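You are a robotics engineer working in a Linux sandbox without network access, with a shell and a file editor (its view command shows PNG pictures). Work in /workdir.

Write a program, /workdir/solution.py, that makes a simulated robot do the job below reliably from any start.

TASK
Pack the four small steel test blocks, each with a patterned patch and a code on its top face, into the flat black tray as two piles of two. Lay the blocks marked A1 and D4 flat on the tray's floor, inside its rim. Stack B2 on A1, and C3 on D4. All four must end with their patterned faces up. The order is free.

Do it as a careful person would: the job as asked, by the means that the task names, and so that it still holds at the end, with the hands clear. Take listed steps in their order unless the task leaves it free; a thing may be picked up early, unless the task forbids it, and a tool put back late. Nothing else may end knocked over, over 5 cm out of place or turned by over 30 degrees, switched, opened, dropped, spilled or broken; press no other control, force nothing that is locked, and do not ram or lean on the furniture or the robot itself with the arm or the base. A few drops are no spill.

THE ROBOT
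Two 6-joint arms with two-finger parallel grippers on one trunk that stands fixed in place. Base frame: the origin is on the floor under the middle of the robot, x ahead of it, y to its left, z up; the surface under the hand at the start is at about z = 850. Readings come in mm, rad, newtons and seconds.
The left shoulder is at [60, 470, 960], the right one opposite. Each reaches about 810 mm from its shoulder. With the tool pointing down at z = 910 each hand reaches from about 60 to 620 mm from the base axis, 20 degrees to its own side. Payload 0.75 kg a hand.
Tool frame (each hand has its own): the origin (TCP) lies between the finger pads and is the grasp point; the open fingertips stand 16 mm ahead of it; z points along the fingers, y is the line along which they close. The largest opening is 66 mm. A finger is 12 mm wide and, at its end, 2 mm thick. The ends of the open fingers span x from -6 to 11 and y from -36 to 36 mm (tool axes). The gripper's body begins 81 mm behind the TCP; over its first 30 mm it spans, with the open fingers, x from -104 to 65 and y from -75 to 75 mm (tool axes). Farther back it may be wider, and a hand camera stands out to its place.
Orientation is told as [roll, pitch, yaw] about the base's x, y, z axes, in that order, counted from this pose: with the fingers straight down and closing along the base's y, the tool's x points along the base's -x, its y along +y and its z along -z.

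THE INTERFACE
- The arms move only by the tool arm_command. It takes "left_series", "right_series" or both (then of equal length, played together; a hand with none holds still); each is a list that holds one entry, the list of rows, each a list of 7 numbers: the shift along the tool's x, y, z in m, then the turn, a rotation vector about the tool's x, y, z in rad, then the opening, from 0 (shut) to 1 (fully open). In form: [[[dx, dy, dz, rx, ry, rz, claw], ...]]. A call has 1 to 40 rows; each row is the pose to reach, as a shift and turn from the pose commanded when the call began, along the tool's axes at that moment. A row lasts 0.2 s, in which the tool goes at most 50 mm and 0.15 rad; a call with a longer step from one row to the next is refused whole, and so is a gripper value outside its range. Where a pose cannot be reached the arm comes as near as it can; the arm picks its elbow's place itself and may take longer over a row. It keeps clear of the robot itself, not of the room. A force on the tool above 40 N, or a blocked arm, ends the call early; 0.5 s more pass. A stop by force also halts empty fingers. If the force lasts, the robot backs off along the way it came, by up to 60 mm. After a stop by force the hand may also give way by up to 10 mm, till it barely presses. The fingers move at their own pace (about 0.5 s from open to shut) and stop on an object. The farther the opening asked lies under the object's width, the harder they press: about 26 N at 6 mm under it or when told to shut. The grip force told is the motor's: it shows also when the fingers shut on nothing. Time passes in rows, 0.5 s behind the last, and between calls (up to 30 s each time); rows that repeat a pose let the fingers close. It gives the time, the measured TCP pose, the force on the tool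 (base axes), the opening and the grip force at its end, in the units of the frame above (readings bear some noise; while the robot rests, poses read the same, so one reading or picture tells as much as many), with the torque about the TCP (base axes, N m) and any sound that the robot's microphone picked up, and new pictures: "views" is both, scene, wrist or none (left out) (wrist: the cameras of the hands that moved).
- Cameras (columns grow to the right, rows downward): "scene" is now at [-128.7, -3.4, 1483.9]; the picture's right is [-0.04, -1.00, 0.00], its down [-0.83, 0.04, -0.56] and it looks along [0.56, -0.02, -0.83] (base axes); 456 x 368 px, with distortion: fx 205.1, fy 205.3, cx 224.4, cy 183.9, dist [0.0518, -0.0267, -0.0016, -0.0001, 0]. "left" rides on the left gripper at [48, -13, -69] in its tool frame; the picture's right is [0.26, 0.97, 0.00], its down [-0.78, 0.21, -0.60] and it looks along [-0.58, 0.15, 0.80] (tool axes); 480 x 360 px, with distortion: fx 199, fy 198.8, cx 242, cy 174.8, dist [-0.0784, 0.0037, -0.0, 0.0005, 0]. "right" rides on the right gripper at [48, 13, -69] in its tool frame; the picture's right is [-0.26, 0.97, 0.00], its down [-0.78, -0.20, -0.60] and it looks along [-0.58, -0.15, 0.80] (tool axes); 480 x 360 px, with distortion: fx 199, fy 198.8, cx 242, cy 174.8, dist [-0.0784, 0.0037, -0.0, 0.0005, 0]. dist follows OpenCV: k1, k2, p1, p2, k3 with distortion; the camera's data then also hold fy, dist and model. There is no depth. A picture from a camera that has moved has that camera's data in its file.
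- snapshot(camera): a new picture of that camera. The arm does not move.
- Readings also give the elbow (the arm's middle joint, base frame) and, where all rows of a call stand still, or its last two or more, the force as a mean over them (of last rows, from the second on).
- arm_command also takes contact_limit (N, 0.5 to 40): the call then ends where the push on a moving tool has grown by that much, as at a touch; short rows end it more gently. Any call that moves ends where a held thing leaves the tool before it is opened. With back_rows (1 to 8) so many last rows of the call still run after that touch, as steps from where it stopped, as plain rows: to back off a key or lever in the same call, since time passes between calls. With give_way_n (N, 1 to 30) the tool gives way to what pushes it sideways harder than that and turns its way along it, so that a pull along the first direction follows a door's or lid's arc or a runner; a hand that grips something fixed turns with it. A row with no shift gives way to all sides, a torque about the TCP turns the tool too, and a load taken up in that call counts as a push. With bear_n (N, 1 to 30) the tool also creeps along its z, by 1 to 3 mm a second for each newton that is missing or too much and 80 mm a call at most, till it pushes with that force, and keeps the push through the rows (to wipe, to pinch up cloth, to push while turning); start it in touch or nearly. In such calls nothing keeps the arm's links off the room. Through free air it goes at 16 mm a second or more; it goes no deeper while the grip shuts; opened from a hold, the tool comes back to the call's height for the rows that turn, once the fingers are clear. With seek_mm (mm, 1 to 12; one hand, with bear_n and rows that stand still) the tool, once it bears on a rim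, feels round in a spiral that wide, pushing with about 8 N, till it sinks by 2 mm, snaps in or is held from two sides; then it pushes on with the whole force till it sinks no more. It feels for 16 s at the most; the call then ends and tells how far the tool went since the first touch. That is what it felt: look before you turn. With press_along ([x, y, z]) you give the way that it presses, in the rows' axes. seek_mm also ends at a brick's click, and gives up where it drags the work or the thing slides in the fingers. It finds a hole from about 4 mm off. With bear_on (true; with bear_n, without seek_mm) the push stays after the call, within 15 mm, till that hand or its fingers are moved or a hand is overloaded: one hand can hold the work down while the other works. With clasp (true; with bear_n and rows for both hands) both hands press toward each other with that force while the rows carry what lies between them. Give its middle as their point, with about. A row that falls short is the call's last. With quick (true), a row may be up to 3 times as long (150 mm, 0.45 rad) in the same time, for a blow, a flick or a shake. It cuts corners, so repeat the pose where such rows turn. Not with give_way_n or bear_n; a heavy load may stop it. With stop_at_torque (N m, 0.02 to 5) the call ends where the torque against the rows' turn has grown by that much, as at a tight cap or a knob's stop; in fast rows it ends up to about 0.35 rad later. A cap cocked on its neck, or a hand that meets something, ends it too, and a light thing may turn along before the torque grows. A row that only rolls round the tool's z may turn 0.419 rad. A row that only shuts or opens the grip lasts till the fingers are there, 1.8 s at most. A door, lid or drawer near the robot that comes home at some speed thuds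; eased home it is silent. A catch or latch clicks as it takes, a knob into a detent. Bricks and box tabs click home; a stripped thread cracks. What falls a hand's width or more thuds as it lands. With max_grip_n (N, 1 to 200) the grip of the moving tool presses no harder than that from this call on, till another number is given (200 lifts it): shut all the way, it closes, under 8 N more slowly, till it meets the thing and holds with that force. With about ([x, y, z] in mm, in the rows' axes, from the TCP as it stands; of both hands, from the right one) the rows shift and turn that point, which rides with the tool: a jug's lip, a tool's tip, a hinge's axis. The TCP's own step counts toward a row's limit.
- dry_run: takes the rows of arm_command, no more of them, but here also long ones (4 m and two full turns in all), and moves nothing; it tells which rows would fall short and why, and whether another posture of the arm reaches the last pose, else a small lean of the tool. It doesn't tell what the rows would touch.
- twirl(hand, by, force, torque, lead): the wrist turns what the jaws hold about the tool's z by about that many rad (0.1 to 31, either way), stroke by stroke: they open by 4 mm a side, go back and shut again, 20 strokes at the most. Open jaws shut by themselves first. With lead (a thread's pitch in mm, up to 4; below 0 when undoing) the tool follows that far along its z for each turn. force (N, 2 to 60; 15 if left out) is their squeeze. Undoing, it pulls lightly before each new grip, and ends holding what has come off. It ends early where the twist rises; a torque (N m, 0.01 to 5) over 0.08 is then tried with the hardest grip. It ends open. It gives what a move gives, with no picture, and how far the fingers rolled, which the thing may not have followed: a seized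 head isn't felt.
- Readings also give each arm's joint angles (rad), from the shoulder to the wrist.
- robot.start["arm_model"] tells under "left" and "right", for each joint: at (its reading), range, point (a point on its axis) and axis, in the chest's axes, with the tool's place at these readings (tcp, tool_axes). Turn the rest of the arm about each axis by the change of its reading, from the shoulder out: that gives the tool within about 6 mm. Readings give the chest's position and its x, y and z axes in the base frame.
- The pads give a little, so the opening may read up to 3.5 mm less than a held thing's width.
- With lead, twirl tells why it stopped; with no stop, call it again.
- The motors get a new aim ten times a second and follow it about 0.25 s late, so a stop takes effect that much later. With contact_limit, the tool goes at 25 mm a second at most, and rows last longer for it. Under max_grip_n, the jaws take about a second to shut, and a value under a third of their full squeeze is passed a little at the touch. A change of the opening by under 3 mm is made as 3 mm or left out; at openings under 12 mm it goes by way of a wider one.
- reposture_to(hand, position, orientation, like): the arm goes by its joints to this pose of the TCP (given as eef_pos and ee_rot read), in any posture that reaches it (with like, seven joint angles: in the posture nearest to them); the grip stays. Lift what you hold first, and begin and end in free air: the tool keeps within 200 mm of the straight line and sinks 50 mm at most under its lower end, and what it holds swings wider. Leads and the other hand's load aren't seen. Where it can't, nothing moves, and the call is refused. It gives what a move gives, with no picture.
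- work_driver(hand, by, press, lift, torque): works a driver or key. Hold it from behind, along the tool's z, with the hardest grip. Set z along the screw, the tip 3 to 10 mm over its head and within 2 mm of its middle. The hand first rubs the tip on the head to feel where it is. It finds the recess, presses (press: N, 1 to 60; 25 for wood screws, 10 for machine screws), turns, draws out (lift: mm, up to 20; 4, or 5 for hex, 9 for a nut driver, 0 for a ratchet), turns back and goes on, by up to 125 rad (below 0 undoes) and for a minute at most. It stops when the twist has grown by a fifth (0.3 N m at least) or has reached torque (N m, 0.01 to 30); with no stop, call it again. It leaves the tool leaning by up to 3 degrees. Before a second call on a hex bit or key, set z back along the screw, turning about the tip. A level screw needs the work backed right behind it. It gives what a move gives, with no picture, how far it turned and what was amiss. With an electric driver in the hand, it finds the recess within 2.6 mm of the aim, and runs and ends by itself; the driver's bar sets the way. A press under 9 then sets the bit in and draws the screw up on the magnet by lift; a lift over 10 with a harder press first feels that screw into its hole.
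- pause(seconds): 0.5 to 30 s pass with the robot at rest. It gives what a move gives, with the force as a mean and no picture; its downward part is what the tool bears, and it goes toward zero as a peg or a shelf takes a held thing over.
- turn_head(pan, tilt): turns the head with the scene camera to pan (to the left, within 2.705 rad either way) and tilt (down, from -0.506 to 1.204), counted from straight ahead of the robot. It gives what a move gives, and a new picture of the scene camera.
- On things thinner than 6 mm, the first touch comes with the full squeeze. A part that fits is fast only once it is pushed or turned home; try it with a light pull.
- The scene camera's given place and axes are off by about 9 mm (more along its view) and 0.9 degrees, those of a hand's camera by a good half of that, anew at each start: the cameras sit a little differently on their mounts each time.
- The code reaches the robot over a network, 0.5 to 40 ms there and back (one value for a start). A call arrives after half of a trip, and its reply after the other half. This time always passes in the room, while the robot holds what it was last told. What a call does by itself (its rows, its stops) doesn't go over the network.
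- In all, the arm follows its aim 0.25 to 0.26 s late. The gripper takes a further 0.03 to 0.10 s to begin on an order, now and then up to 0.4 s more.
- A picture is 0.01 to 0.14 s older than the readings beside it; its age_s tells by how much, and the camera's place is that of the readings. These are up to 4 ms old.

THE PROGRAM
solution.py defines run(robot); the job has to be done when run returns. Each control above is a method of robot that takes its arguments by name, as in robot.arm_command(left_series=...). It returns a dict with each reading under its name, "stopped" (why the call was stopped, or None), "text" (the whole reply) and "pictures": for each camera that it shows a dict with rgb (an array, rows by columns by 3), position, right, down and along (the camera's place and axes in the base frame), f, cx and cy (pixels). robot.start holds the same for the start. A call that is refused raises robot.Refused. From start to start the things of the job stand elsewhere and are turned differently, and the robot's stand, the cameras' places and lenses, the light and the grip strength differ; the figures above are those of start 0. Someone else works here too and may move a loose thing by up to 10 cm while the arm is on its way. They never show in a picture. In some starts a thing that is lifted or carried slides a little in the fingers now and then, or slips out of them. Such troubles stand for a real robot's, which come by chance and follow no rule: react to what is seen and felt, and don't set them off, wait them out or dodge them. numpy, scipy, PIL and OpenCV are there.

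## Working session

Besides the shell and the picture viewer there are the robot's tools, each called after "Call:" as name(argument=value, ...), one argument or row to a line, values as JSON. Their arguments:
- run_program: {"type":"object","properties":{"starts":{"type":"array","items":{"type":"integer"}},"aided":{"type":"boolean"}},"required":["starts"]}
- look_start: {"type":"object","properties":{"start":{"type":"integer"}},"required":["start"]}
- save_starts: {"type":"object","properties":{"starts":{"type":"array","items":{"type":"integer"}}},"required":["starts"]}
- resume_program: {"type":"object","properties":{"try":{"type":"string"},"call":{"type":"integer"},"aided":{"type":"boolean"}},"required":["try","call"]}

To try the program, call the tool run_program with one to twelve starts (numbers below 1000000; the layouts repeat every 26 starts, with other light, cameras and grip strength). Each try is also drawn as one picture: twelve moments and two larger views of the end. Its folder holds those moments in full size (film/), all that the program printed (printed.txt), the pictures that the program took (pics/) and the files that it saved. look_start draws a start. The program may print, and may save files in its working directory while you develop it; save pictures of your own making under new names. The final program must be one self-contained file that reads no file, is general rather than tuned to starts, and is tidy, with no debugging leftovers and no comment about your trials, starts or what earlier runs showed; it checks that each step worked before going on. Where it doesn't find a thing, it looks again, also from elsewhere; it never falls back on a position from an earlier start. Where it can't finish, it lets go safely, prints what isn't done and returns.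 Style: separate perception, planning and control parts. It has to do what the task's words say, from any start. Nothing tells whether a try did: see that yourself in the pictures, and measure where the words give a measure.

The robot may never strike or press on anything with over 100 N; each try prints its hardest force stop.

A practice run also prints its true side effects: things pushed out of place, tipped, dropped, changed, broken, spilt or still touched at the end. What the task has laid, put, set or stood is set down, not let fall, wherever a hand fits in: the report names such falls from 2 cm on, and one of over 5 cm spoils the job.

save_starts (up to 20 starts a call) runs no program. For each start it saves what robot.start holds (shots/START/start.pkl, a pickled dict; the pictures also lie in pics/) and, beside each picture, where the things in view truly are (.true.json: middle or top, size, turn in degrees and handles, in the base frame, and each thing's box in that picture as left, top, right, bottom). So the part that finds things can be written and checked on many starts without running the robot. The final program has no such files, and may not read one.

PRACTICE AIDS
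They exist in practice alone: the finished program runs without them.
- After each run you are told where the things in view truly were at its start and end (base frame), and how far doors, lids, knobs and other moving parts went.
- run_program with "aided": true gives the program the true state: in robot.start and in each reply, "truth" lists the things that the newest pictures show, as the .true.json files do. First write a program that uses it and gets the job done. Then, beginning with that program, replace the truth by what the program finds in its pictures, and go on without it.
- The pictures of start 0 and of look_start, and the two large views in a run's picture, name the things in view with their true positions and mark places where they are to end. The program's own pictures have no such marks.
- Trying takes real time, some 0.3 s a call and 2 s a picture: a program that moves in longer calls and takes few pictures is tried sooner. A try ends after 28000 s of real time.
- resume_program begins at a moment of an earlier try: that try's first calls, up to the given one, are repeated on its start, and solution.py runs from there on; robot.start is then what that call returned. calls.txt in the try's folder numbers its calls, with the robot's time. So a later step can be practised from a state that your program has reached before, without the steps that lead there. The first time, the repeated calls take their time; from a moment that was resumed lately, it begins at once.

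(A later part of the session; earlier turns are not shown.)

Call:
run_program(
  starts=[0,4,9,18],
  aided=true,
)

```text
start 0: the program ran to its end; ended at 174 s after 130 calls; force stops 0; side effects: none; picture: runs/008_start0/film.png
truly, at the start (base frame, mm): clad test coupon middle [318.0, 114.0, 857.0], turned -131.0 degrees; nozzle tray top [316.0, -120.0, 853.0], turned -85.0 degrees; clad test coupon middle [457.0, -339.0, 858.0], turned -8.0 degrees; clad test coupon middle [613.0, -93.0, 858.0], turned -16.0 degrees; clad test coupon middle [514.0, -117.0, 857.0], turned -13.0 degrees; nozzle tray middle [316.0, -120.0, 857.0], turned -83.0 degrees; black strap clamp middle [656.0, 110.0, 871.0], turned -86.0 degrees
truly, at the end (base frame, mm): clad test coupon middle [314.0, -83.0, 861.0], turned -173.0 degrees; nozzle tray top [319.0, -123.0, 853.0], turned -85.0 degrees; clad test coupon middle [326.0, -164.0, 862.0], turned 7.0 degrees; clad test coupon middle [317.0, -80.0, 876.0], turned 7.0 degrees; clad test coupon middle [329.0, -164.0, 878.0], turned 7.0 degrees; safety goggles middle [560.0, 520.0, 887.0], turned -80.0 degrees; nozzle tray middle [319.0, -123.0, 857.0], turned -83.0 degrees; wire brush middle [670.0, 450.0, 870.0], turned -87.0 degrees
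170s Done: B2 lies on A1 and C3 on D4, in the tray.

start 4: the program ran to its end; ended at 795 s after 447 calls; force stops 0; side effects: none; picture: runs/008_start4/film.png
truly, at the start (base frame, mm): clad test coupon middle [411.0, 206.0, 857.0], turned -128.0 degrees; nozzle tray top [388.0, -74.0, 853.0], turned -76.0 degrees; clad test coupon middle [328.0, -312.0, 858.0], turned -99.0 degrees; clad test coupon middle [528.0, 13.0, 858.0], turned 106.0 degrees; clad test coupon middle [637.0, -170.0, 857.0], turned 127.0 degrees; nozzle tray middle [388.0, -74.0, 857.0], turned -74.0 degrees; black strap clamp middle [656.0, 110.0, 871.0], turned -86.0 degrees; dusting brush middle [728.0, 18.0, 858.0], turned 0.0 degrees; 22 mm spanner middle [735.0, 198.0, 856.0], turned 0.0 degrees
truly, at the end (base frame, mm): clad test coupon middle [383.0, -44.0, 861.0], turned -164.0 degrees; nozzle tray top [392.0, -82.0, 853.0], turned -76.0 degrees; clad test coupon middle [404.0, -120.0, 862.0], turned -164.0 degrees; clad test coupon middle [528.0, 13.0, 858.0], turned 106.0 degrees; clad test coupon middle [637.0, -170.0, 857.0], turned 127.0 degrees; safety goggles middle [560.0, 520.0, 887.0], turned -80.0 degrees; wire brush middle [670.0, 450.0, 870.0], turned -87.0 degrees; nozzle tray middle [392.0, -82.0, 857.0], turned -74.0 degrees
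truly, parts that move: gauge lifting lever turns from 0 (shut) to 60 (open) degrees: 60 at the start, 60 to 60 on the way, 60 at the end
115s A1 was not borne at the expected height
127s a block slipped from the right hand
146s a block slipped from the right hand
185s B2 is not where it was seen
207s D4 is not to be taken as planned
221s B2 is not where it was seen
311s B2 is not where it was seen
363s B2 is not where it was seen
430s B2 is not where it was seen
449s B2 is not where it was seen
470s B2 is not where it was seen
503s B2 is not where it was seen
523s B2 is not where it was seen
543s B2 is not where it was seen
562s B2 is not where it was seen
582s B2 is not where it was seen
602s B2 is not where it was seen
621s B2 is not where it was seen
654s B2 is not where it was seen
683s B2 is not where it was seen
716s B2 is not where it was seen
735s B2 is not where it was seen
767s B2 is not where it was seen
789s B2 is not where it was seen
789s Not done: B2, C3 not seen packed (too many steps failed).

start 9: the program ran to its end; ended at 419 s after 281 calls; force stops 1, the hardest at 40 N; side effects: none; picture: runs/008_start9/film.png
truly, at the start (base frame, mm): clad test coupon middle [303.0, 43.0, 857.0], turned -146.0 degrees; nozzle tray top [397.0, -97.0, 853.0], turned 15.0 degrees; clad test coupon middle [318.0, -240.0, 858.0], turned -84.0 degrees; clad test coupon middle [525.0, 40.0, 858.0], turned -70.0 degrees; clad test coupon middle [694.0, -225.0, 857.0], turned 177.0 degrees; nozzle tray middle [397.0, -97.0, 857.0], turned 17.0 degrees; black strap clamp middle [656.0, 110.0, 871.0], turned -86.0 degrees; dusting brush middle [728.0, 18.0, 858.0], turned 0.0 degrees
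truly, at the end (base frame, mm): clad test coupon middle [432.0, -85.0, 861.0], turned -73.0 degrees; nozzle tray top [393.0, -98.0, 853.0], turned 15.0 degrees; clad test coupon middle [359.0, -106.0, 862.0], turned -72.0 degrees; clad test coupon middle [433.0, -85.0, 876.0], turned -73.0 degrees; clad test coupon middle [357.0, -105.0, 878.0], turned 108.0 degrees; safety goggles middle [560.0, 520.0, 887.0], turned -80.0 degrees; wire brush middle [670.0, 450.0, 870.0], turned -87.0 degrees; nozzle tray middle [393.0, -98.0, 857.0], turned 17.0 degrees
truly, parts that move: gauge lifting lever turns from 0 (shut) to 60 (open) degrees: 60 at the start, 60 to 60 on the way, 60 at the end; gauge plunger slides from 0 (shut) to 40 (open) mm: 35.1 at the start, 35.1 to 35.1 on the way, 35.1 at the end; degreaser bottle trigger turns from 0 (shut) to 20 (open) degrees: -0 at the start, -0 to -0 on the way, -0 at the end
86s stopped in row 3 (left hand): the force on the tool passed its limit at 40 N (the readings are from after the stop); the commanded pose is now the measured one
95s B2 was not borne at the expected height
146s B2 lies otherwise than planned for
153s B2 lies otherwise than planned for
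157s B2 lies otherwise than planned for
162s B2 lies otherwise than planned for
167s B2 lies otherwise than planned for
234s C3 was not borne at the expected height
246s C3 was not borne at the expected height
373s C3 is not where it was seen
416s Done: B2 lies on A1 and C3 on D4, in the tray.

start 18: the program ran to its end; ended at 839 s after 627 calls; force stops 0; side effects: none; picture: runs/008_start18/film.png
truly, at the start (base frame, mm): clad test coupon middle [383.0, 142.0, 857.0], turned 140.0 degrees; nozzle tray top [413.0, 10.0, 853.0], turned 6.0 degrees; clad test coupon middle [328.0, -135.0, 858.0], turned 132.0 degrees; clad test coupon middle [490.0, 150.0, 858.0], turned 171.0 degrees; clad test coupon middle [593.0, -37.0, 857.0], turned -80.0 degrees; nozzle tray middle [413.0, 10.0, 857.0], turned 8.0 degrees; black strap clamp middle [656.0, 160.0, 871.0], turned -86.0 degrees
truly, at the end (base frame, mm): clad test coupon middle [375.0, 1.0, 861.0], turned 98.0 degrees; nozzle tray top [413.0, 10.0, 853.0], turned 7.0 degrees; clad test coupon middle [453.0, 17.0, 862.0], turned 98.0 degrees; clad test coupon middle [375.0, -1.0, 876.0], turned 98.0 degrees; clad test coupon middle [445.0, -207.0, 857.0], turned -147.0 degrees; safety goggles middle [560.0, 570.0, 887.0], turned -80.0 degrees; wire brush middle [670.0, 500.0, 870.0], turned -87.0 degrees
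139s A1 is not to be taken as planned
280s D4 is not to be taken as planned
294s C3 is not where it was seen
834s Not done: C3 not seen packed (too many steps failed).
```

```bash
cd /workdir; cat > tr.sh <<'E'
#!/bin/bash
# tr.sh run t0 t1 [grep -v pattern]
awk -v a=$2 -v b=$3 '$1>=a && $1<=b' /workdir/runs/$1/trace.txt | grep -vE "${4:-^$}" | sed -E 's/ +/ /g; s/\[ /[/g; s/ \]/]/g; s/\. / /g; s/None //' | cut -c1-130
E
chmod +x tr.sh; grep -E "PLACED|TAKE|SLIDE|LINEUP|END" runs/008_start0/trace.txt | cut -c1-120; ./tr.sh 008_start4 88 147 "crept"
```

```text
  17.3 TAKE D4 right lean 0 [ 454.5 -350.   865.5] y168.3 t0.0
  28.6 LINEUP D4 final [ 326.1 -161.6  868.5] y-176.4 t0.0
  41.4 PLACED D4 True off [-2.6  1.1 -0.7] y-0.2 t1.9 ([326.0, -164.0, 862.0], 7.0, 0)
  41.4 TAKE A1 right lean 25 [319.7 115.2 862.5] y51.5 t0.0
  52.3 LINEUP A1 final [319.  -84.3 865.5] y4.0 t0.0
  66.6 PLACED A1 True off [ 0.6 -0.4 -0.2] y-0.3 t1.5 ([314.0, -83.0, 861.0], -173.0, 0)
  66.6 TAKE C3 right lean 10 [ 515.9 -121.5  863.5] y163.3 t0.0
  77.6 LINEUP C3 final [ 322.6 -167.8  884.4] y-176.1 t0.0
  91.6 PLACED C3 True off [-5.  -1.5 -1.8] y-0.7 t1.1 ([330.0, -163.0, 878.0], 7.0, 0)
  91.6 SLIDE B2 right lean 35 [-91.1 -61.7  -0. ] [614.9 -94.1 864.5] y160.8 t0.0
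 115.4 TAKE B2 right lean 15 [ 541.2 -141.3  864.5] y158.3 t0.0
 127.8 LINEUP B2 final [320.  -84.1 881.3] y-176.7 t0.0
 141.0 PLACED B2 True off [-2.9 -1.2  0.6] y0.7 t0.9 ([317.0, -81.0, 876.0], 7.0, 0)
 145.1 TAKE C3 right lean 0 [ 327.6 -166.3  883.4] y-176.8 t1.9
 155.2 LINEUP C3 final [ 322.  -169.9  884.4] y-176.4 t0.0
 166.7 PLACED C3 True off [-4.5 -1.  -2. ] y-0.4 t1.2 ([329.0, -164.0, 878.0], 7.0, 0)
 173.8 END cpu 31 looks 30
 90.2 move l [309.9 71.1 904.2] err [0.2 -0.3 -2.9] [0.4 0.1 -0.2] span 486 F 11 Fz -10
 91.3 move l [310.3 72.7 979.2] err [-0.6 -1.3 0.3] [0 -0 0.1] span 512 F 9 Fz -9
 92.0 look 15 l [309.5 71.4 980.9] 
 92.0 tray [389.8 -68.9 844.7] y106.7 t1.5 view 0.50 agr 1.00 ([388.0, -74.0, 857.0], -74.0, 0)
 92.0 block A1 [304.6 72.1 861.2] y30.5 t1.0 view 1.00 agr 1.00 ([304.0, 68.0, 857.0], -150.0, 0)
 92.0 block D4 [403.7 -107.4 863.] y17.9 t1.5 view 0.79 agr 0.92 ([401.0, -112.0, 862.0], -163.0, 0)
 92.0 level by [-0.3 1.] 1.2 now [-0.6 1.4 -0.] 3.4
 92.0 PLACED A1 False off [-39.2 116.6 -3.] y13.9 t0.0 ([304.0, 68.0, 857.0], -150.0, 0)
 92.0 TAKE A1 right lean 15 [302.6 71.6 862.5] y30.5 t0.0
 95.8 move l [300 470 1060.] err [-0.6 -2.4 -0.4] [-0.4 -0.1 0.1] span 378 F 11 Fz -10
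 99.2 move r [282.7 59.9 957.5] err [-1.3 -2.6 -3.4] [-0.9 -0.1 -0.1] span 564 F 21 Fz -4
 99.9 look 16 r [281.6 58.7 954.2] 
 99.9 tray [388.7 -68.4 849.9] y106.5 t0.3 view 0.73 agr 0.97 ([388.0, -74.0, 857.0], -74.0, 0)
 99.9 block A1 [303.6 74 861.1] y30.3 t1.2 view 1.00 agr 1.00 ([304.0, 68.0, 857.0], -150.0, 0)
 99.9 block [397.6 -104.4 872.4] y16.0 t1.3 view 1.00 agr 0.90 
 99.9 level by [-0.5 1.1] 2.0 now [2.6 1.3 -0.] 4.7
 102.1 move r [295.3 69.3 899.5] err [1.6 -0.7 -2.3] [-0.2 -0.1 -0.5] span 558 F 4 Fz 4
 102.8 look 17 r [297.4 68.7 896.4] 
 102.8 tray [387.8 -68.7 852.7] y106.7 t0.4 view 0.27 agr 1.00 ([388.0, -74.0, 857.0], -74.0, 0)
 102.8 block A1 [302.1 73.6 863.8] y30.7 t0.1 view 1.00 agr 1.00 ([304.0, 68.0, 857.0], -150.0, 0)
 102.8 level by [-0 -0.1] -1.3 now [2.5 1.3 -0.] 3.4
 104.2 move r [300.1 72.4 880.2] err [1.9 1.1 -0.2] [0.1 0.1 0.1] span 560 F 16 Fz 1
 104.9 move r [302.4 73.7 870.6] err [0.8 1.2 0.6] [0.1 -0.2 0.1] span 560 F 6 Fz 5
 106.3 taken [302.8 75.2 870.8] 39.5 33.3 ([304.0, 69.0, 857.0], -150.0, 0)
 106.3 LINEUP A1 final [373.6 -28.9 865.5] y16.7 t0.0
 107.6 move r L [302.8 75.2 902.6] err [1.5 -0.5 1.9] [-0.1 -0.1 -0.] span 567 F 11 Fz -10
 109.0 move r L [357 -25.5 902.6] err [0.9 0.6 1.] [0.1 -0.2 -0.2] span 510 F 23 Fz -4
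 109.7 look 18 r [357.5 -25.5 903.4] 
 109.7 held (array([1 , -0.1, -0.8]), array([0.1, 0.8, 0.1]))
 109.7 tray [387.5 -69.7 850.7] y107.0 t1.1 view 0.56 agr 1.00 ([388.0, -74.0, 857.0], -74.0, 0)
 109.7 level by [0.7 -0.8] -0.6 now [2.2 0.3 -0.] 2.8
 109.7 SET A1 [376.6 -30.8 865.5] y17.0 t0.0 tool [377.9 -30.3 873.1]
 111.9 move r L [377.9 -30.3 893.1] err [1.9 0.7 3.7] [0.8 -0.4 -0.2] span 514 F 20 Fz -4
 112.6 move r L [377.9 -30.3 893.1] err [-0.3 2.3 0.8] [0.2 -0.1 0.2] span 516 F 19 Fz -4
 113.5 move r L [377.9 -30.3 878.1] err [0.2 1.4 3.] [0.5 -0.1 -0.1] span 511 F 6 Fz 6
 114.3 move r L [377.9 -30.3 878.1] err [0.1 1.3 2.8] [0.4 -0.3 -0.3] span 511 F 3 Fz 3
 115.0 move r L [377.9 -30.3 875.1] err [0.3 1.1 5.4] [0.5 -0.4 -0.] span 510 F 9 Fz 9
 115.0 PRINT A1 was not borne at the expected height
 115.0 LINEUP A1 relay [445 -210 862.5] y30.0 t0.0
 118.8 move r L [378.3 -29.1 909.2] err [0.1 0.8 2.6] [0.2 -0.1 0.1] span 520 F 11 Fz -11
 121.0 move r L [468.7 -248.2 909.2] err [1.6 0.2 0.4] [-0.1 -0 -0.] span 434 F 18 Fz -4
 121.7 look 19 r [470.3 -248.5 909.6] 
 121.7 held (array([2.1, -0.1, 8.1]), array([0.2, -2.8, 0.2]))
 121.7 bare False
 121.7 LINEUP A1 relay [445 -315 862.5] y30.0 t0.0
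 127.0 move r [469.3 -352.8 910.4] err [-1.8 1.4 2.1] [0.5 -0.4 -0.1] span 405 F 4 Fz -1
 127.0 PRINT a block slipped from the right hand
 128.2 move r [460.5 -355.7 946.5] err [1.3 0.1 3.6] [0.1 -0.7 -0.1] span 411 F 9 Fz -8
 129.3 move r [461.8 -355.6 950.1] err [0.2 0.1 0.8] [-0 -0.1 -0.] span 412 F 8 Fz -7
 130.8 move r [467.5 -351.4 1000.] err [-1.1 0.9 3.3] [0.2 -0.6 0.1] span 484 F 16 Fz -4
 131.6 look 20 r [466.3 -350.1 1003.3] 
 131.6 block A1 [464 -329.1 860.9] y28.1 t3.4 view 1.00 agr 1.00 ([462.0, -330.0, 857.0], -152.0, 0)
 131.6 level by [-3.2 1.2] 2.5 now [-0.6 2.3 -0.1] 5.3
 131.6 TAKE A1 right lean 5 [461.1 -337.1 862.5] y28.1 t0.0
 135.1 move r [456.3 -339.7 959.2] err [0 -0.8 1.2] [0.1 -0.5 0.] span 435 F 16 Fz -0
 135.8 look 21 r [455.9 -340.5 960.1] 
 135.8 block A1 [461.6 -334 863.1] y28.4 t1.6 view 1.00 agr 1.00 ([462.0, -330.0, 857.0], -152.0, 0)
 135.8 block [637.1 -169.9 853.8] y-51.1 t2.2 view 1.00 agr 0.77 
 135.8 level by [1.5 0.4] -0.8 now [1 2.2 -0.] 4.5
 138.1 move r [460.6 -331.5 899.5] err [0.8 -0.6 0.5] [0.1 -0.5 -0.3] span 420 F 5 Fz 5
 138.8 look 22 r [461 -331.6 898.9] 
 138.8 block A1 [461.8 -329.1 864.2] y28.8 t0.3 view 1.00 agr 1.00 ([462.0, -330.0, 857.0], -152.0, 0)
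 138.8 level by [0.3 -0.1] -1.7 now [1.3 2 -0.] 2.8
 140.1 move r [463.1 -328.2 879.5] err [0.9 0.3 1.8] [0 -0 0.1] span 421 F 13 Fz 2
 140.8 move r [463.9 -327.7 869.6] err [1.5 1.1 1.2] [-0.1 -0.3 0.2] span 419 F 6 Fz 5
 141.5 move r [463.9 -327.7 869.6] err [1.7 1 0.3] [-0 -0.5 0.1] span 418 F 15 Fz 9
 142.3 move r [463.9 -327.7 869.6] err [1.4 0.9 0.5] [0.2 -0.3 0.3] span 418 F 17 Fz 2
 143.7 taken [465.5 -331.7 870.2] 39.5 32.5 ([463.0, -335.0, 857.0], -152.0, 0)
 143.7 LINEUP A1 final [376.6 -30.8 865.5] y17.0 t0.0
 145.7 move r [465.5 -331.7 908.6] err [1.2 1.4 8.5] [0.6 -0.6 -0.2] span 431 F 1 Fz 0
 145.7 PRINT a block slipped from the right hand
 146.8 move r [463.7 -332.2 951.9] err [0.9 0.2 2.2] [0.2 -0.4 -0.] span 442 F 8 Fz -8
```

```bash
cd /workdir; ./tr.sh 008_start4 176 222 "crept|move"; echo; grep -E "tray None|SET|PLACED" runs/008_start0/trace.txt | sed -E 's/tray None.*agr//' | cut -c1-90 | uniq -f1 | head -20
```

```text
 182.8 look 28 l [515.7 65.3 939.1] 
 182.8 tray [367.2 -14.2 853.7] y107.6 t1.3 view 0.48 agr 0.96 ([388.0, -74.0, 857.0], -74.0, 0)
 182.8 block [525 12.9 862.6] y-74.1 t1.8 view 1.00 agr 0.92 
 182.8 level by [-0.2 -1.8] 1.4 now [0.4 -0.1 -0.] 4.8
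 185.3 look 29 l [519.6 31.3 890.5] 
 185.3 PRINT B2 is not where it was seen
 190.3 look 30 l [490.3 47.8 1002.4] 
 190.3 tray [371 -10.9 850.2] y107.3 t0.1 view 0.27 agr 1.00 ([388.0, -74.0, 857.0], -74.0, 0)
 190.3 block [529.1 15.9 865.4] y-73.5 t1.9 view 1.00 agr 1.00 
 190.3 block D4 [404 -110 870.] y18.0 t0.8 view 1.00 agr 0.94 ([401.0, -112.0, 862.0], -163.0, 0)
 190.3 level by [-1.4 -1.3] -3.2 now [0.3 -2 -0.] 1.6
 194.9 look 31 l [508.6 36.8 942.8] 
 194.9 tray [373.6 -14.4 849.3] y106.5 t0.4 view 0.19 agr 1.00 ([388.0, -74.0, 857.0], -74.0, 0)
 194.9 block B2 [531.3 12.2 863.] y-73.8 t0.8 view 1.00 agr 1.00 ([528.0, 13.0, 858.0], 106.0, 0)
 194.9 block [404.7 -149.2 843.2] y-155.9 t13.4 view 0.79 agr 0.79 
 194.9 level by [0.4 0.7] 1.9 now [0 -1.2 -0.] 3.5
 194.9 TAKE D4 right lean 5 [408.6 -111.8 869.7] y18.0 t0.9
 203.7 look 32 r [402.7 -113.7 965.1] 
 203.7 tray [388.9 -69.5 850.7] y106.8 t0.6 view 0.73 agr 1.00 ([388.0, -74.0, 857.0], -74.0, 0)
 203.7 block D4 [402.5 -107.8 869.3] y17.0 t2.2 view 1.00 agr 1.00 ([401.0, -112.0, 862.0], -163.0, 0)
 203.7 block A1 [380 -31.8 867.6] y16.8 t1.0 view 1.00 agr 1.00 ([380.0, -36.0, 861.0], -164.0, 0)
 203.7 level by [-0.5 0.2] -0.4 now [1.5 0.5 0.] 2.0
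 207.2 look 33 r [400.4 -110.9 897.6] 
 207.2 tray [388.1 -70.5 849.4] y106.9 t1.0 view 0.42 agr 1.00 ([388.0, -74.0, 857.0], -74.0, 0)
 207.2 block D4 [401.6 -108.3 868.8] y17.5 t1.7 view 1.00 agr 1.00 ([401.0, -112.0, 862.0], -163.0, 0)
 207.2 block [378.3 -32 866.] y17.3 t0.5 view 0.71 agr 1.00 
 207.2 level by [0.4 0.9] 0.1 now [2.5 0.8 0.] 2.1
 207.2 PRINT D4 is not to be taken as planned
 207.2 TAKE B2 left lean 35 [530.3 12.7 864.5] y-73.8 t0.0
 218.3 look 34 l [511.6 64 943.7] 
 218.3 tray [371.7 -20.6 849.1] y106.4 t0.2 view 0.52 agr 1.00 ([388.0, -74.0, 857.0], -74.0, 0)
 218.3 block [528.8 11.1 864.4] y-74.2 t1.3 view 1.00 agr 0.92 
 218.3 block A1 [380.8 -36.9 866.9] y16.8 t0.5 view 1.00 agr 0.90 ([380.0, -36.0, 861.0], -164.0, 0)
 218.3 level by [1.1 0.7] 1.3 now [0.4 0 -0.] 4.8
 221.3 look 35 l [523.6 29.9 896.9] 
 221.3 PRINT B2 is not where it was seen

   0.0      1.00 ([316.0, -120.0, 857.0], -83.0, 0)
  32.6 SET D4 [ 323.1 -162.6  868.5] y-177.0 t0.0 tool [ 325.9 -162.7  871.5]
  41.4      1.00 ([319.0, -123.0, 857.0], -83.0, 0)
  41.4 PLACED D4 True off [-2.6  1.1 -0.7] y-0.2 t1.9 ([326.0, -164.0, 862.0], 7.0, 0)
  56.3      1.00 ([319.0, -123.0, 857.0], -83.0, 0)
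  56.3 SET A1 [313.3 -85.1 865.5] y3.9 t0.0 tool [313.3 -84.8 873.2]
  66.6      1.00 ([319.0, -123.0, 857.0], -83.0, 0)
  66.6 PLACED A1 True off [ 0.6 -0.4 -0.2] y-0.3 t1.5 ([314.0, -83.0, 861.0], -173.0, 0)
  81.8 SET C3 [ 328.7 -163.   884.4] y-176.7 t0.0 tool [ 332.2 -162.5  889.8]
  91.6      0.90 ([319.0, -123.0, 857.0], -83.0, 0)
  91.6 PLACED C3 True off [-5.  -1.5 -1.8] y-0.7 t1.1 ([330.0, -163.0, 878.0], 7.0, 0)
 132.3 SET B2 [315.5 -82.6 881.3] y-177.0 t0.0 tool [315.6 -82.5 887. ]
 141.0      0.92 ([319.0, -123.0, 857.0], -83.0, 0)
 141.0 PLACED B2 True off [-2.9 -1.2  0.6] y0.7 t0.9 ([317.0, -81.0, 876.0], 7.0, 0)
 145.1      0.87 ([319.0, -123.0, 857.0], -83.0, 0)
 149.0      0.86 ([319.0, -123.0, 857.0], -83.0, 0)
 157.8 SET C3 [ 329.8 -163.   884.4] y-176.7 t0.0 tool [ 333.3 -162.7  886.6]
 166.7      0.88 ([319.0, -123.0, 857.0], -83.0, 0)
 166.7 PLACED C3 True off [-4.5 -1.  -2. ] y-0.4 t1.2 ([329.0, -164.0, 878.0], 7.0, 0)
 170.4      0.87 ([319.0, -123.0, 857.0], -83.0, 0)
```

```bash
cd /workdir; ./tr.sh 008_start0 28 41 "crept"; python3 dev/lk.py 008_start4 28 29 30 31 35 19
```

```text
 28.6 taken [459.7 -345.7 868.9] 39.9 26.3 ([456.0, -345.0, 859.0], -8.0, 0)
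 28.6 LINEUP D4 final [326.1 -161.6 868.5] y-176.4 t0.0
 29.7 move r L [459.7 -345.7 900.9] err [0.3 1.2 1.2] [-0.1 -0 0.5] span 437 F 12 Fz -12
 31.9 move r L [319 -154 900.9] err [-0.8 0.1 1.5] [0.2 0 -0.5] span 426 F 17 Fz -5
 32.6 look 8 r [318 -153.1 902.5] 
 32.6 held (array([-0.5, 0.1, -0.4]), array([1.9, 0.7, -0.1]))
 32.6 tray [320.9 -122.6 851.8] y93.0 t0.1 view 0.50 agr 1.00 ([316.0, -120.0, 857.0], -83.0, 0)
 32.6 level by [-0.1 -0.1] -1.8 now [-2.8 1.6 0.] 0.1
 32.6 SET D4 [323.1 -162.6 868.5] y-177.0 t0.0 tool [325.9 -162.7 871.5]
 33.6 move r L [325.9 -162.7 891.5] err [0.9 -0.6 0.6] [-0.2 0.2 -0.2] span 417 F 19 Fz -6
 34.5 move r L [325.9 -162.7 876.5] err [-0.2 1 -0.3] [-0.1 -0.1 0.1] span 412 F 5 Fz 4
 35.2 move r L [325.9 -162.7 873.2] err [-1.1 0.3 -0.2] [0.2 -0.1 0.3] span 409 F 6 Fz 5
 36.0 move r L [325.9 -162.7 870.2] err [1.7 1.7 3.2] [0.5 -0.7 0.2] span 410 F 15 Fz 2
 36.7 move r L [325.9 -162.7 867.2] err [2.5 2.1 6.2] [1 -0.8 0.1] span 409 F 19 Fz 16
 39.5 move r [327.7 -161.8 909.2] err [0.1 -0.6 -0.6] [-0.2 -0.1 0.3] span 418 F 9 Fz -9
 40.7 move r [325.4 -165.8 984.1] err [1.3 -1.5 -1.5] [-0.3 -0.2 -0.2] span 445 F 8 Fz -8
```

View /workdir/view/a.png

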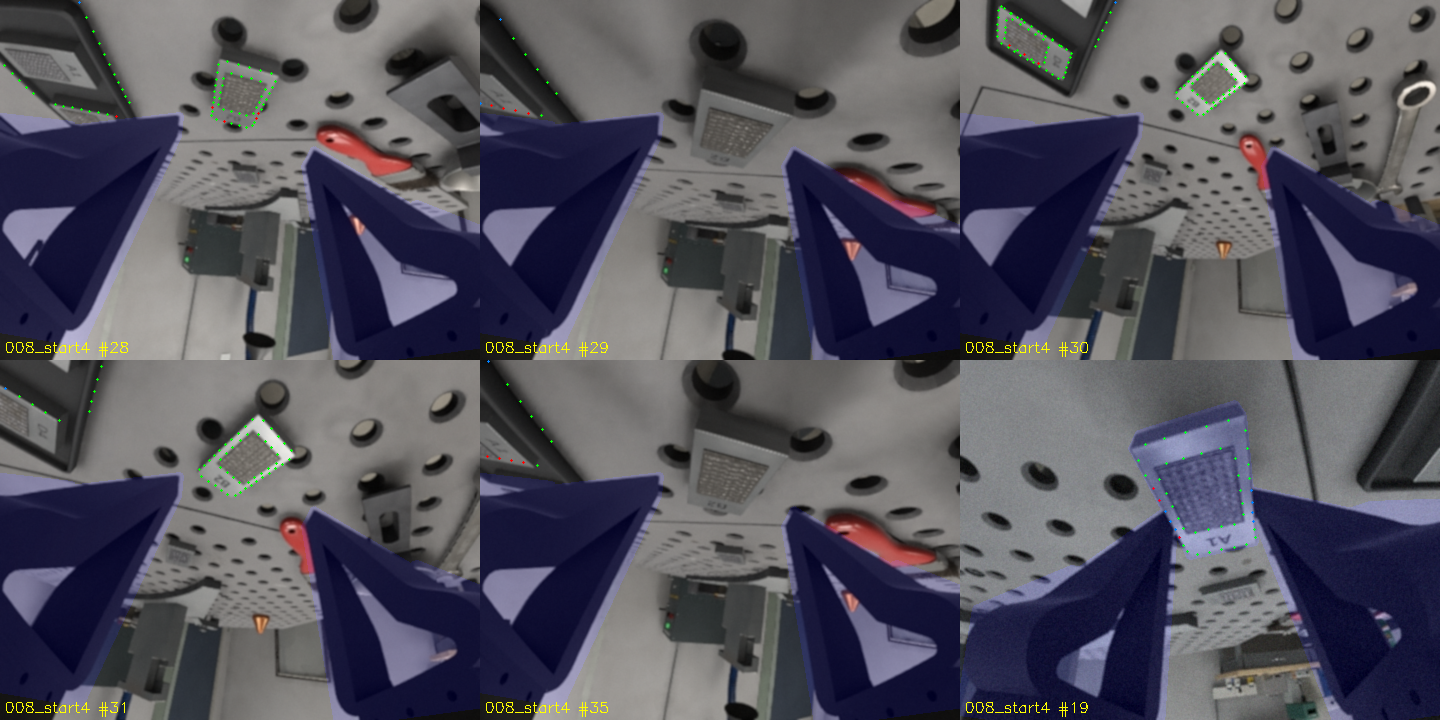

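```bash
cd /workdir; ./tr.sh 008_start9 80 96 "crept"; ./tr.sh 008_start9 140 168 "crept|move|tray"|head -24; echo; ./tr.sh 008_start9 226 247 "crept"; grep -E "PLACED|SLIDE|bare" runs/008_start9/trace.txt | cut -c1-110
```

```text
 80.0 taken [527.3 43.5 870.8] 39.7 27.6 ([527.0, 39.0, 858.0], -70.0, 0)
 80.0 LINEUP B2 final [432 -82.6 882.4] y106.4 t0.0
 81.3 move l L [527.3 43.5 907.] err [0.3 0.2 -1.4] [0.2 0.1 -0.4] span 546 F 13 Fz -13
 83.1 move l L [474.1 -66.3 907.] err [0.1 0.4 3.4] [0.1 -0.1 0.4] span 584 F 31 Fz -5
 83.9 look 15 l [474.4 -66.1 910.3] 
 83.9 held (array([-0.7, 0.2, 0.9]), array([0.4, -1.6, -0.]))
 83.9 base [433.2 -83.9 865.4] y107.9 t0.1 view 0.73 agr 1.00
 83.9 level by [0.1 -0.] 1.1 now [1.3 -0.5 -0.] 3.3
 83.9 SET B2 [433.2 -83.9 882.4] y107.9 t0.0 tool [431.6 -79.5 889.2]
 86.2 move l L [431.6 -79.5 909.2] err [27.7 12.3 -15.9] [0.3 0.5 -0.4] span 578 F 29 Fz -3
 86.2 PRINT stopped in row 3 (left hand): the force on the tool passed its limit at 40 N (the readings are from after the stop); t
 86.2 LINEUP B2 relay [340 35 864.5] y60.0 t0.0
 89.1 move l L [459.2 -67.2 907.4] err [3 -2.8 9.4] [-0.9 -0.3 0.2] span 581 F 11 Fz -11
 91.4 move l L [381.2 16.8 907.4] err [0.1 0.4 3.9] [-0.4 -0.2 -0.] span 531 F 25 Fz -8
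 92.2 look 16 l [380.9 17.7 911.4] 
 92.2 held (array([1.6, 0.1, -2.]), array([0.9, -0.9, 0.1]))
 92.2 bare True
 92.2 SET B2 [340 35 864.5] y60.0 t0.0 tool [340.7 37 870.6]
 93.3 move l L [340.7 37 890.6] err [1.5 -1 2.3] [-0.4 -0.5 -0.4] span 485 F 23 Fz -7
 94.3 move l L [340.7 37 880.6] err [-0.5 0.4 2.6] [-0.4 -0.5 -0.2] span 480 F 5 Fz 4
 95.0 move l L [340.7 37 880.2] err [2 -2.5 6.] [-0.6 -0.6 0.1] span 483 F 16 Fz -2
 95.0 PRINT B2 was not borne at the expected height
 95.0 LINEUP B2 relay [340 35 864.5] y60.0 t0.0
 142.6 look 22 r [438.6 -112.9 991.3] 
 142.6 block D4 [358.5 -105 865.4] y106.7 t0.3 view 1.00 agr 1.00 ([359.0, -106.0, 862.0], -72.0, 0)
 142.6 block [432.7 -92.1 877.8] y-72.9 t6.1 view 1.00 agr 0.83 
 142.6 level by [1.5 -0.1] 3.5 now [-0.7 -1 0.1] -1.0
 142.6 PLACED B2 False off [6.5 -7.2 4.1] y0.3 t4.7 ([429.0, -83.0, 876.0], -72.0, 0)
 142.6 TAKE B2 right lean 10 [432.8 -89.1 881.9] y-73.0 t4.7
 145.6 look 23 r [432.5 -95.7 973.7] 
 145.6 block B2 [428.6 -80.5 880.6] y107.3 t1.4 view 1.00 agr 1.00 ([429.0, -83.0, 876.0], -72.0, 0)
 145.6 block [357.4 -102.6 867.2] y106.8 t1.5 view 0.88 agr 1.00 
 145.6 level by [-0.5 -0.1] 1.9 now [-1.2 -0.7 0.1] 0.9
 145.6 PRINT B2 lies otherwise than planned for
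 145.6 TAKE B2 right lean 10 [428.8 -81.3 882.4] y107.3 t1.4
 149.9 look 24 r [429.5 -94.9 977.2] 
 149.9 block D4 [358 -103.5 869.9] y106.7 t1.2 view 1.00 agr 1.00 ([359.0, -106.0, 862.0], -72.0, 0)
 149.9 block B2 [429.2 -81.3 883.3] y107.3 t0.6 view 1.00 agr 1.00 ([429.0, -83.0, 876.0], -72.0, 0)
 149.9 level by [0 0.1] -0.9 now [-1.1 -0.7 0.1] -0.0
 152.7 look 25 r [427.9 -83.4 913.2] 
 152.7 block [357.6 -104.4 868.7] y106.5 t0.8 view 0.81 agr 1.00 
 152.7 block [432.6 -93.8 881.3] y-72.9 t1.0 view 1.00 agr 0.79 
 152.7 level by [-0.5 -0.1] 0.0 now [-1.5 -0.5 0.1] -0.0
 152.7 PRINT B2 lies otherwise than planned for
 152.7 TAKE B2 right lean 10 [432.7 -94.1 881.4] y-72.9 t1.0
 157.0 look 26 r [434.9 -107.9 975.5] 
 157.0 block B2 [429.8 -81.8 882.2] y107.3 t0.6 view 1.00 agr 1.00 ([429.0, -83.0, 876.0], -72.0, 0)

 226.5 move r L [191.2 -759.3 898.2] err [-0.9 -0.5 -5.4] [-0.2 0.9 -0.1] span 454 F 19 Fz -9
 227.2 move r L [191.2 -759.3 898.2] err [-1.1 0.3 -1.8] [-0.2 0.5 -0.] span 454 F 15 Fz -12
 227.9 move r L [191.2 -759.3 888.2] err [1.2 -0.1 -3.2] [0.2 0.1 -0.2] span 454 F 13 Fz 1
 228.7 move r L [191.2 -759.3 882.] err [-0.9 -0.6 -3.8] [-0 0.5 -0.] span 454 F 4 Fz 2
 229.4 move r L [191.2 -759.3 879.] err [0.4 -0.6 -0.7] [0 0.2 -0.1] span 454 F 6 Fz -3
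 230.2 move r L [191.2 -759.3 876.] err [-0.9 0.5 -3.8] [0.2 0.6 0.1] span 454 F 4 Fz 2
 230.9 move r L [191.2 -759.3 873.] err [-0.7 0.3 -1.3] [0.2 0.4 -0.1] span 454 F 8 Fz -4
 231.6 move r L [191.2 -759.3 870.] err [2.9 -0.3 -2.8] [0.1 0.5 0.3] span 455 F 13 Fz 2
 232.4 move r L [191.2 -759.3 867.] err [1.5 -1.6 -1.4] [-0.4 0.2 -0.1] span 455 F 13 Fz -6
 233.1 move r L [191.2 -759.3 864.] err [-1.2 1.2 -2.7] [0.2 0.7 0.3] span 454 F 3 Fz 2
 233.8 move r L [191.2 -759.3 861.] err [0.7 -1.4 -2.9] [-0.3 0.4 -0.3] span 455 F 12 Fz 3
 233.8 PRINT C3 was not borne at the expected height
 233.8 LINEUP C3 relay [445 -315 863.5] y60.0 t0.0
 236.1 move r L [191.8 -760.8 910.2] err [-0.2 -2.4 -2.7] [-0.3 0.5 -0.] span 458 F 11 Fz -11
 237.0 move r L [230.2 -781.7 910.2] err [3.6 0.5 -0.6] [0 0.3 0.4] span 483 F 16 Fz -1
 237.8 look 39 r [234.3 -781.5 909.4] 
 237.8 held (array([-5.9, -0 , 12.7]), array([-0.4, 0.1, 0.8]))
 237.8 bare True
 237.8 SET C3 [445 -315 863.5] y60.0 t0.0 tool [183.7 -771.1 877.6]
 239.0 move r L [183.7 -771.1 897.6] err [0.4 -0.5 -3.1] [-0.1 0.7 0.2] span 466 F 20 Fz -10
 239.7 move r L [183.7 -771.1 897.6] err [-0.8 -0 0.3] [-0.1 0.3 -0.2] span 464 F 19 Fz -11
 240.6 move r L [183.7 -771.1 887.6] err [0.7 0.8 -3.4] [-0.2 0.1 0.3] span 464 F 8 Fz 1
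 241.4 move r L [183.7 -771.1 881.2] err [1.2 -2.2 -1.7] [-0.5 0.1 -0.1] span 466 F 15 Fz 2
 242.1 move r L [183.7 -771.1 878.2] err [-0.7 -0.5 -1.7] [0.1 0.5 -0.1] span 465 F 1 Fz 1
 242.8 move r L [183.7 -771.1 875.2] err [0.7 -0.3 -2.3] [0.1 0.1 -0.2] span 464 F 3 Fz 2
 243.6 move r L [183.7 -771.1 872.2] err [-1.1 1 -2.9] [0.4 0.5 0.1] span 464 F 4 Fz 1
 244.3 move r L [183.7 -771.1 869.2] err [0.6 -2.4 -1.] [-0.5 0.4 -0.4] span 465 F 12 Fz 2
 245.0 move r L [183.7 -771.1 866.2] err [-0.3 0.5 -1.2] [0.1 0.1 0.1] span 464 F 2 Fz 1
 245.8 move r L [183.7 -771.1 863.2] err [0.3 -1.6 -2.6] [-0.3 0.3 -0.2] span 465 F 13 Fz 2
 246.5 move r L [183.7 -771.1 860.2] err [0.9 -0.4 -1.3] [0.2 -0.2 -0.1] span 465 F 1 Fz 0
 246.5 PRINT C3 was not borne at the expected height
 246.5 LINEUP C3 relay [305 35 863.5] y90.0 t0.0
  39.1 PLACED D4 True off [ 2.9 -1.4  2.1] y0.3 t2.9 ([359.0, -106.0, 862.0], -72.0, 0)
  64.4 PLACED A1 True off [ 0.  -0.7  0.9] y0.0 t1.8 ([432.0, -86.0, 861.0], -73.0, 0)
  92.2     bare True
  99.6     bare True
 110.2 PLACED B2 False off [143.1  54.4 -17.9] y-47.8 t0.0 ([339.0, 32.0, 858.0], -120.0, 0)
 142.6 PLACED B2 False off [ 6.5 -7.2  4.1] y0.3 t4.7 ([429.0, -83.0, 876.0], -72.0, 0)
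 189.6 PLACED B2 True off [0.8 3.5 3.8] y-0.3 t0.8 ([433.0, -85.0, 876.0], -73.0, 0)
 225.3     bare True
 237.8     bare True
 252.7     bare True
 266.1 PLACED C3 False off None ([300.0, -536.0, 857.0], -88.0, 0)
 411.4 PLACED C3 True off [ 0.2 -1.2  4.4] y0.6 t5.0 ([357.0, -105.0, 878.0], 108.0, 0)
```

```bash
cd /workdir; grep -E "PLACED|SLIDE|bare|TAKE|PRINT" runs/008_start18/trace.txt | sed -E 's/ +/ /g'| cut -c1-110 | head -44; ./tr.sh 008_start4 0 90 | grep -E "bare|LINEUP|look" | tr '\n' ';' | cut -c1-1200
```

```text
 17.5 TAKE A1 left lean 10 [385.7 143.2 862.5] y-40.7 t0.0
 44.3 PLACED A1 True off [3. 0.8 0.2] y-0.3 t2.1 ([374.0, 1.0, 861.0], 98.0, 0)
 44.3 TAKE D4 right lean 30 [ 324.7 -139.6 865.5] y-48.7 t0.0
 81.8 bare False
 89.3 bare True
 102.2 PLACED D4 False off None ([345.0, -204.0, 858.0], 125.0, 0)
 121.9 TAKE A1 left lean 20 [374.9 0.4 865. ] y-82.5 t2.2
 138.9 PRINT A1 is not to be taken as planned
 138.9 TAKE D4 right lean 30 [ 337.7 -203.9 865.5] y-56.1 t0.0
 170.5 PLACED D4 True off [-1.9 0.6 -0.2] y-0.7 t0.6 ([453.0, 17.0, 862.0], 98.0, 0)
 170.5 TAKE B2 left lean 15 [489. 146.8 864.5] y-10.1 t0.0
 199.4 PLACED B2 True off [2.6 1.1 1.7] y0.2 t0.4 ([375.0, -1.0, 876.0], 98.0, 0)
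 199.4 SLIDE C3 right lean 40 [-101.9 -80.7 -0. ] [596.8 -45.1 863.5] y98.6 t0.0
 226.9 SLIDE C3 right lean 30 [-85.6 -69.1 -0. ] [566.4 -61.1 863.5] y100.0 t0.0
 266.6 TAKE D4 left lean 15 [452.6 17.2 867.8] y-82.8 t1.8
 280.5 PRINT D4 is not to be taken as planned
 280.5 TAKE C3 right lean 45 [547.3 -72.6 863.5] y99.2 t0.0
 293.9 PRINT C3 is not where it was seen
 300.3 SLIDE C3 right lean 25 [-69.9 -56.6 -0. ] [551.4 -72. 863.5] y99.3 t0.0
 325.9 SLIDE C3 right lean 25 [-62. -50.5 -0. ] [548.2 -72.7 863.5] y98.3 t0.0
 351.5 TAKE C3 right lean 35 [ 495.2 -108. 863.5] y98.7 t0.0
 374.6 bare False
 379.9 bare True
 389.4 PLACED C3 False off [-216.9 39. -19.4] y-2.8 t0.0 ([436.0, -203.0, 857.0], -87.0, 0)
 389.4 TAKE C3 right lean 0 [ 448. -204.5 863.5] y90.1 t0.0
 406.3 bare True
 416.6 PLACED C3 False off [-229.6 34.3 -19.4] y-63.1 t0.0 ([445.0, -208.0, 857.0], -147.0, 0)
 416.6 TAKE C3 right lean 0 [ 441.4 -210.6 863.5] y30.7 t0.0
 430.2 bare True
 439.6 PLACED C3 False off [-229.9 34.1 -19.4] y-62.2 t0.0 ([445.0, -208.0, 857.0], -146.0, 0)
 439.6 TAKE C3 right lean 0 [ 441.6 -210.8 863.5] y31.6 t0.0
 453.7 bare True
 463.2 PLACED C3 False off [-229. 33. -19.4] y-62.5 t0.0 ([447.0, -207.0, 857.0], -147.0, 0)
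 463.2 TAKE C3 right lean 0 [ 442.7 -209.9 863.5] y31.4 t0.0
 478.1 bare True
 487.9 PLACED C3 False off [-229.2 33.5 -19.4] y-62.9 t0.0 ([446.0, -208.0, 857.0], -147.0, 0)
 487.9 TAKE C3 right lean 0 [ 442.2 -210. 863.5] y30.9 t0.0
 502.0 bare True
 511.8 PLACED C3 False off [-229.4 34.6 -19.4] y-62.3 t0.0 ([445.0, -208.0, 857.0], -146.0, 0)
 511.8 TAKE C3 right lean 0 [ 441. -210.4 863.5] y31.5 t0.0
 526.4 bare True
 536.7 PLACED C3 False off [-230.8 33.5 -19.4] y-62.0 t0.0 ([446.0, -208.0, 857.0], -146.0, 0)
 536.7 TAKE C3 right lean 0 [ 442.2 -211.6 863.5] y31.8 t0.0
 550.2 bare True
 0.0 look 1 l [334.9 115.3 1017.3] ; 0.0 look 2 r [339.6 -244.5 1083.2] ; 7.0 look 3 l [411 207.2 953.7] ; 13.4 look 4 r [469.4 -139.6 1038.8] ; 16.0 look 5 r [552.2 -162.7 1029.7] ; 19.0 look 6 r [615.9 -180.8 949.7] ; 26.6 look 7 l [506.4 40.1 946.9] ; 40.9 look 8 r [338.6 -305.8 961.9] ; 43.6 look 9 r [329.1 -307.2 899.8] ; 47.4 LINEUP D4 final [403.2 -118.1 868.5] y16.6 t0.0; 52.0 look 10 r [394.8 -112 902.8] ; 60.7 look 11 r [403.5 -105.4 989.9] ; 71.5 look 12 l [416.2 205.8 958.7] ; 74.0 look 13 l [415.3 211.5 899.7] ; 77.7 LINEUP A1 relay [305 70 862.5] y30.0 t0.0; 81.2 look 14 l [288 111.6 903.2] ; 81.2 bare True;
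```

```bash
cd /workdir; ./tr.sh 008_start18 207 222 "crept|tray|block|level"; ./tr.sh 008_start18 55 82 "crept|move"|cut -c1-100; ./tr.sh 008_start18 389 407 "crept|move|block|level|tray"|cut -c1-100;./tr.sh 008_start9 200 226 "crept|move|block|level"|cut -c1-100
```

```text
 208.1 move r [548.3 -83.4 952.] err [-3.1 3.4 0.3] [0.3 0.2 0.2] span 516 F 17 Fz -0
 208.8 look 31 r [546.1 -78.7 952.] 
 210.8 move r [582.6 -63.1 906.1] err [-2.3 -0.3 -2.6] [-0.2 0.2 -0.] span 542 F 22 Fz -0
 211.6 look 32 r [580.8 -63.2 903.5] 
 214.7 move r [597.4 -50.5 898.1] err [-0.4 -1.8 -1.9] [-0.2 0.1 0.] span 560 F 25 Fz -1
 215.4 move r [597.4 -50.5 888.1] err [-0.5 -0.3 -3.4] [0.2 0.3 -0.4] span 559 F 7 Fz 5
 216.1 move r [597.4 -50.5 881.6] err [0.5 1.3 2.9] [0.7 -0.4 0.1] span 559 F 15 Fz 10
 216.9 move r [597.4 -50.5 878.6] err [0.4 1.4 6.1] [0.5 -0.1 0.1] span 559 F 25 Fz 3
 217.9 move r [597.8 -49.1 870.7] err [2.6 2.3 13.5] [0.9 -1 0.] span 559 F 14 Fz 13
 221.2 move r [495.9 -129.8 870.7] err [-1 2.4 -0.7] [0.2 0.1 0.3] span 429 F 16 Fz -4
 55.3 look 10 r [356 -175.1 948.7] 
 55.3 tray [435.4 15.7 864.9] y7.9 t2.6 view 0.62 agr 1.00 ([413.0, 10.0, 857.0], 9.0, 0)
 55.3 block D4 [335.3 -128 873.4] y-51.3 t1.9 view 1.00 agr 0.94 ([328.0, -135.0, 858.0], 132.0, 0)
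 55.3 level by [-1.5 1.1] -7.1 now [-5.3 0.9 0.1] -6.3
 57.8 look 11 r [344.4 -145.6 894.1] 
 57.8 block D4 [333.7 -131.6 866.9] y-52.1 t0.6 view 1.00 agr 0.85 ([328.0, -135.0, 858.0], 132.0, 0
 57.8 level by [-0.2 0.6] -1.5 now [-5 1.5 0.1] -7.8
 61.5 taken [334.1 -133 870.4] 39.7 24.9 ([328.0, -135.0, 859.0], 132.0, 0)
 61.5 LINEUP D4 final [452.5 13.6 868.5] y-81.8 t0.0
 65.1 look 12 r [447.2 -9.9 909.6] 
 65.1 held (array([-127.4, -0 , 138.7]), array([1 , 20.5, -0.8]))
 65.1 tray [417.4 6.5 852.5] y6.1 t0.6 view 0.73 agr 0.83 ([413.0, 10.0, 857.0], 9.0, 0)
 65.1 level by [0.6 -0.2] -2.6 now [-4.7 0.9 0.1] -10.4
 70.2 look 13 r [470.3 -209.4 893.4] 
 70.2 held (array([-20.5, 1.2, 45.6]), array([-0.9, -14.4, 0.3]))
 74.9 look 14 r [475.9 -244.1 966.2] 
 74.9 held (array([-1 , -0.4, 1.4]), array([1.2, 2.7, -0.7]))
 74.9 tray [438.4 3.4 868.7] y7.7 t3.1 view 0.44 agr 0.86 ([413.0, 10.0, 857.0], 9.0, 0)
 74.9 level by [-2.6 -1.8] -6.6 now [-7.8 0.6 0.] -17.0
 77.3 look 15 r [510.3 -254.5 957.1] 
 77.3 held (array([-0.6, 0.3, 0.7]), array([0.1, 0 , 0.3]))
 77.3 LINEUP D4 relay [375 140 865.5] y-90.0 t0.0
 81.8 look 16 r [421.5 -96.6 956.3] 
 81.8 held (array([-104 , -1.5, 119.9]), array([-1 , 13.2, 1.1]))
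 81.8 bare False
 81.8 LINEUP D4 relay [305 -105 865.5] y-60.0 t0.0
 389.4 look 54 r [447.3 -275.6 958.6] 
 389.4 PLACED C3 False off [-216.9 39 -19.4] y-2.8 t0.0 ([436.0, -203.0, 857.0], -87.0, 0)
 389.4 TAKE C3 right lean 0 [448 -204.5 863.5] y90.1 t0.0
 396.1 look 55 r [450.8 -202.3 957.1] 
 399.0 look 56 r [430.1 -198.5 896.1] 
 401.9 taken [435.4 -202.2 868.5] 39.7 24.8 ([436.0, -203.0, 857.0], -87.0, 0)
 401.9 LINEUP C3 relay [445 -210 863.5] y30.0 t0.0
 406.3 look 57 r [470.7 -246.1 901.8] 
 406.3 held (array([-2.1, -0.1, -1.1]), array([0 , 0.3, -0.]))
 406.3 bare True
 406.3 SET C3 [445 -210 863.5] y30.0 t0.0 tool [446 -209.3 867.8]
 203.0 taken [693 -229.3 870.6] 39.6 27.8 ([695.0, -225.0, 858.0], 177.0, 0)
 203.0 LINEUP C3 final [355.4 -104.2 885.] y106.7 t0.0
 210.2 look 36 r [400 -96.9 923.] 
 210.2 held (array([-29.5, 0.6, 50.9]), array([0.5, 1 , -0.2]))
 210.2 base [360.8 -105.3 873.9] y105.9 t0.6 view 0.85 agr 0.90
 214.4 look 37 r [420.5 -151.4 940.8] 
 214.4 held (array([-179.9, 0.2, 430.1]), array([-0.7, 24.3, 1.]))
 214.4 base None
 214.4 tray [400.7 -99.4 851.3] y18.2 t5.1 view 1.00 agr 0.79 ([393.0, -98.0, 857.0], 17.0, 0)
 214.4 LINEUP C3 relay [445 -315 863.5] y60.0 t0.0
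 225.3 look 38 r [222.2 -798.5 912.2] 
 225.3 held (array([8.3, 0.2, -18.3]), array([0.2, 0 , -0.5]))
 225.3 bare True
 225.3 SET C3 [445 -315 863.5] y60.0 t0.0 tool [191.2 -759.3 878.2]
```

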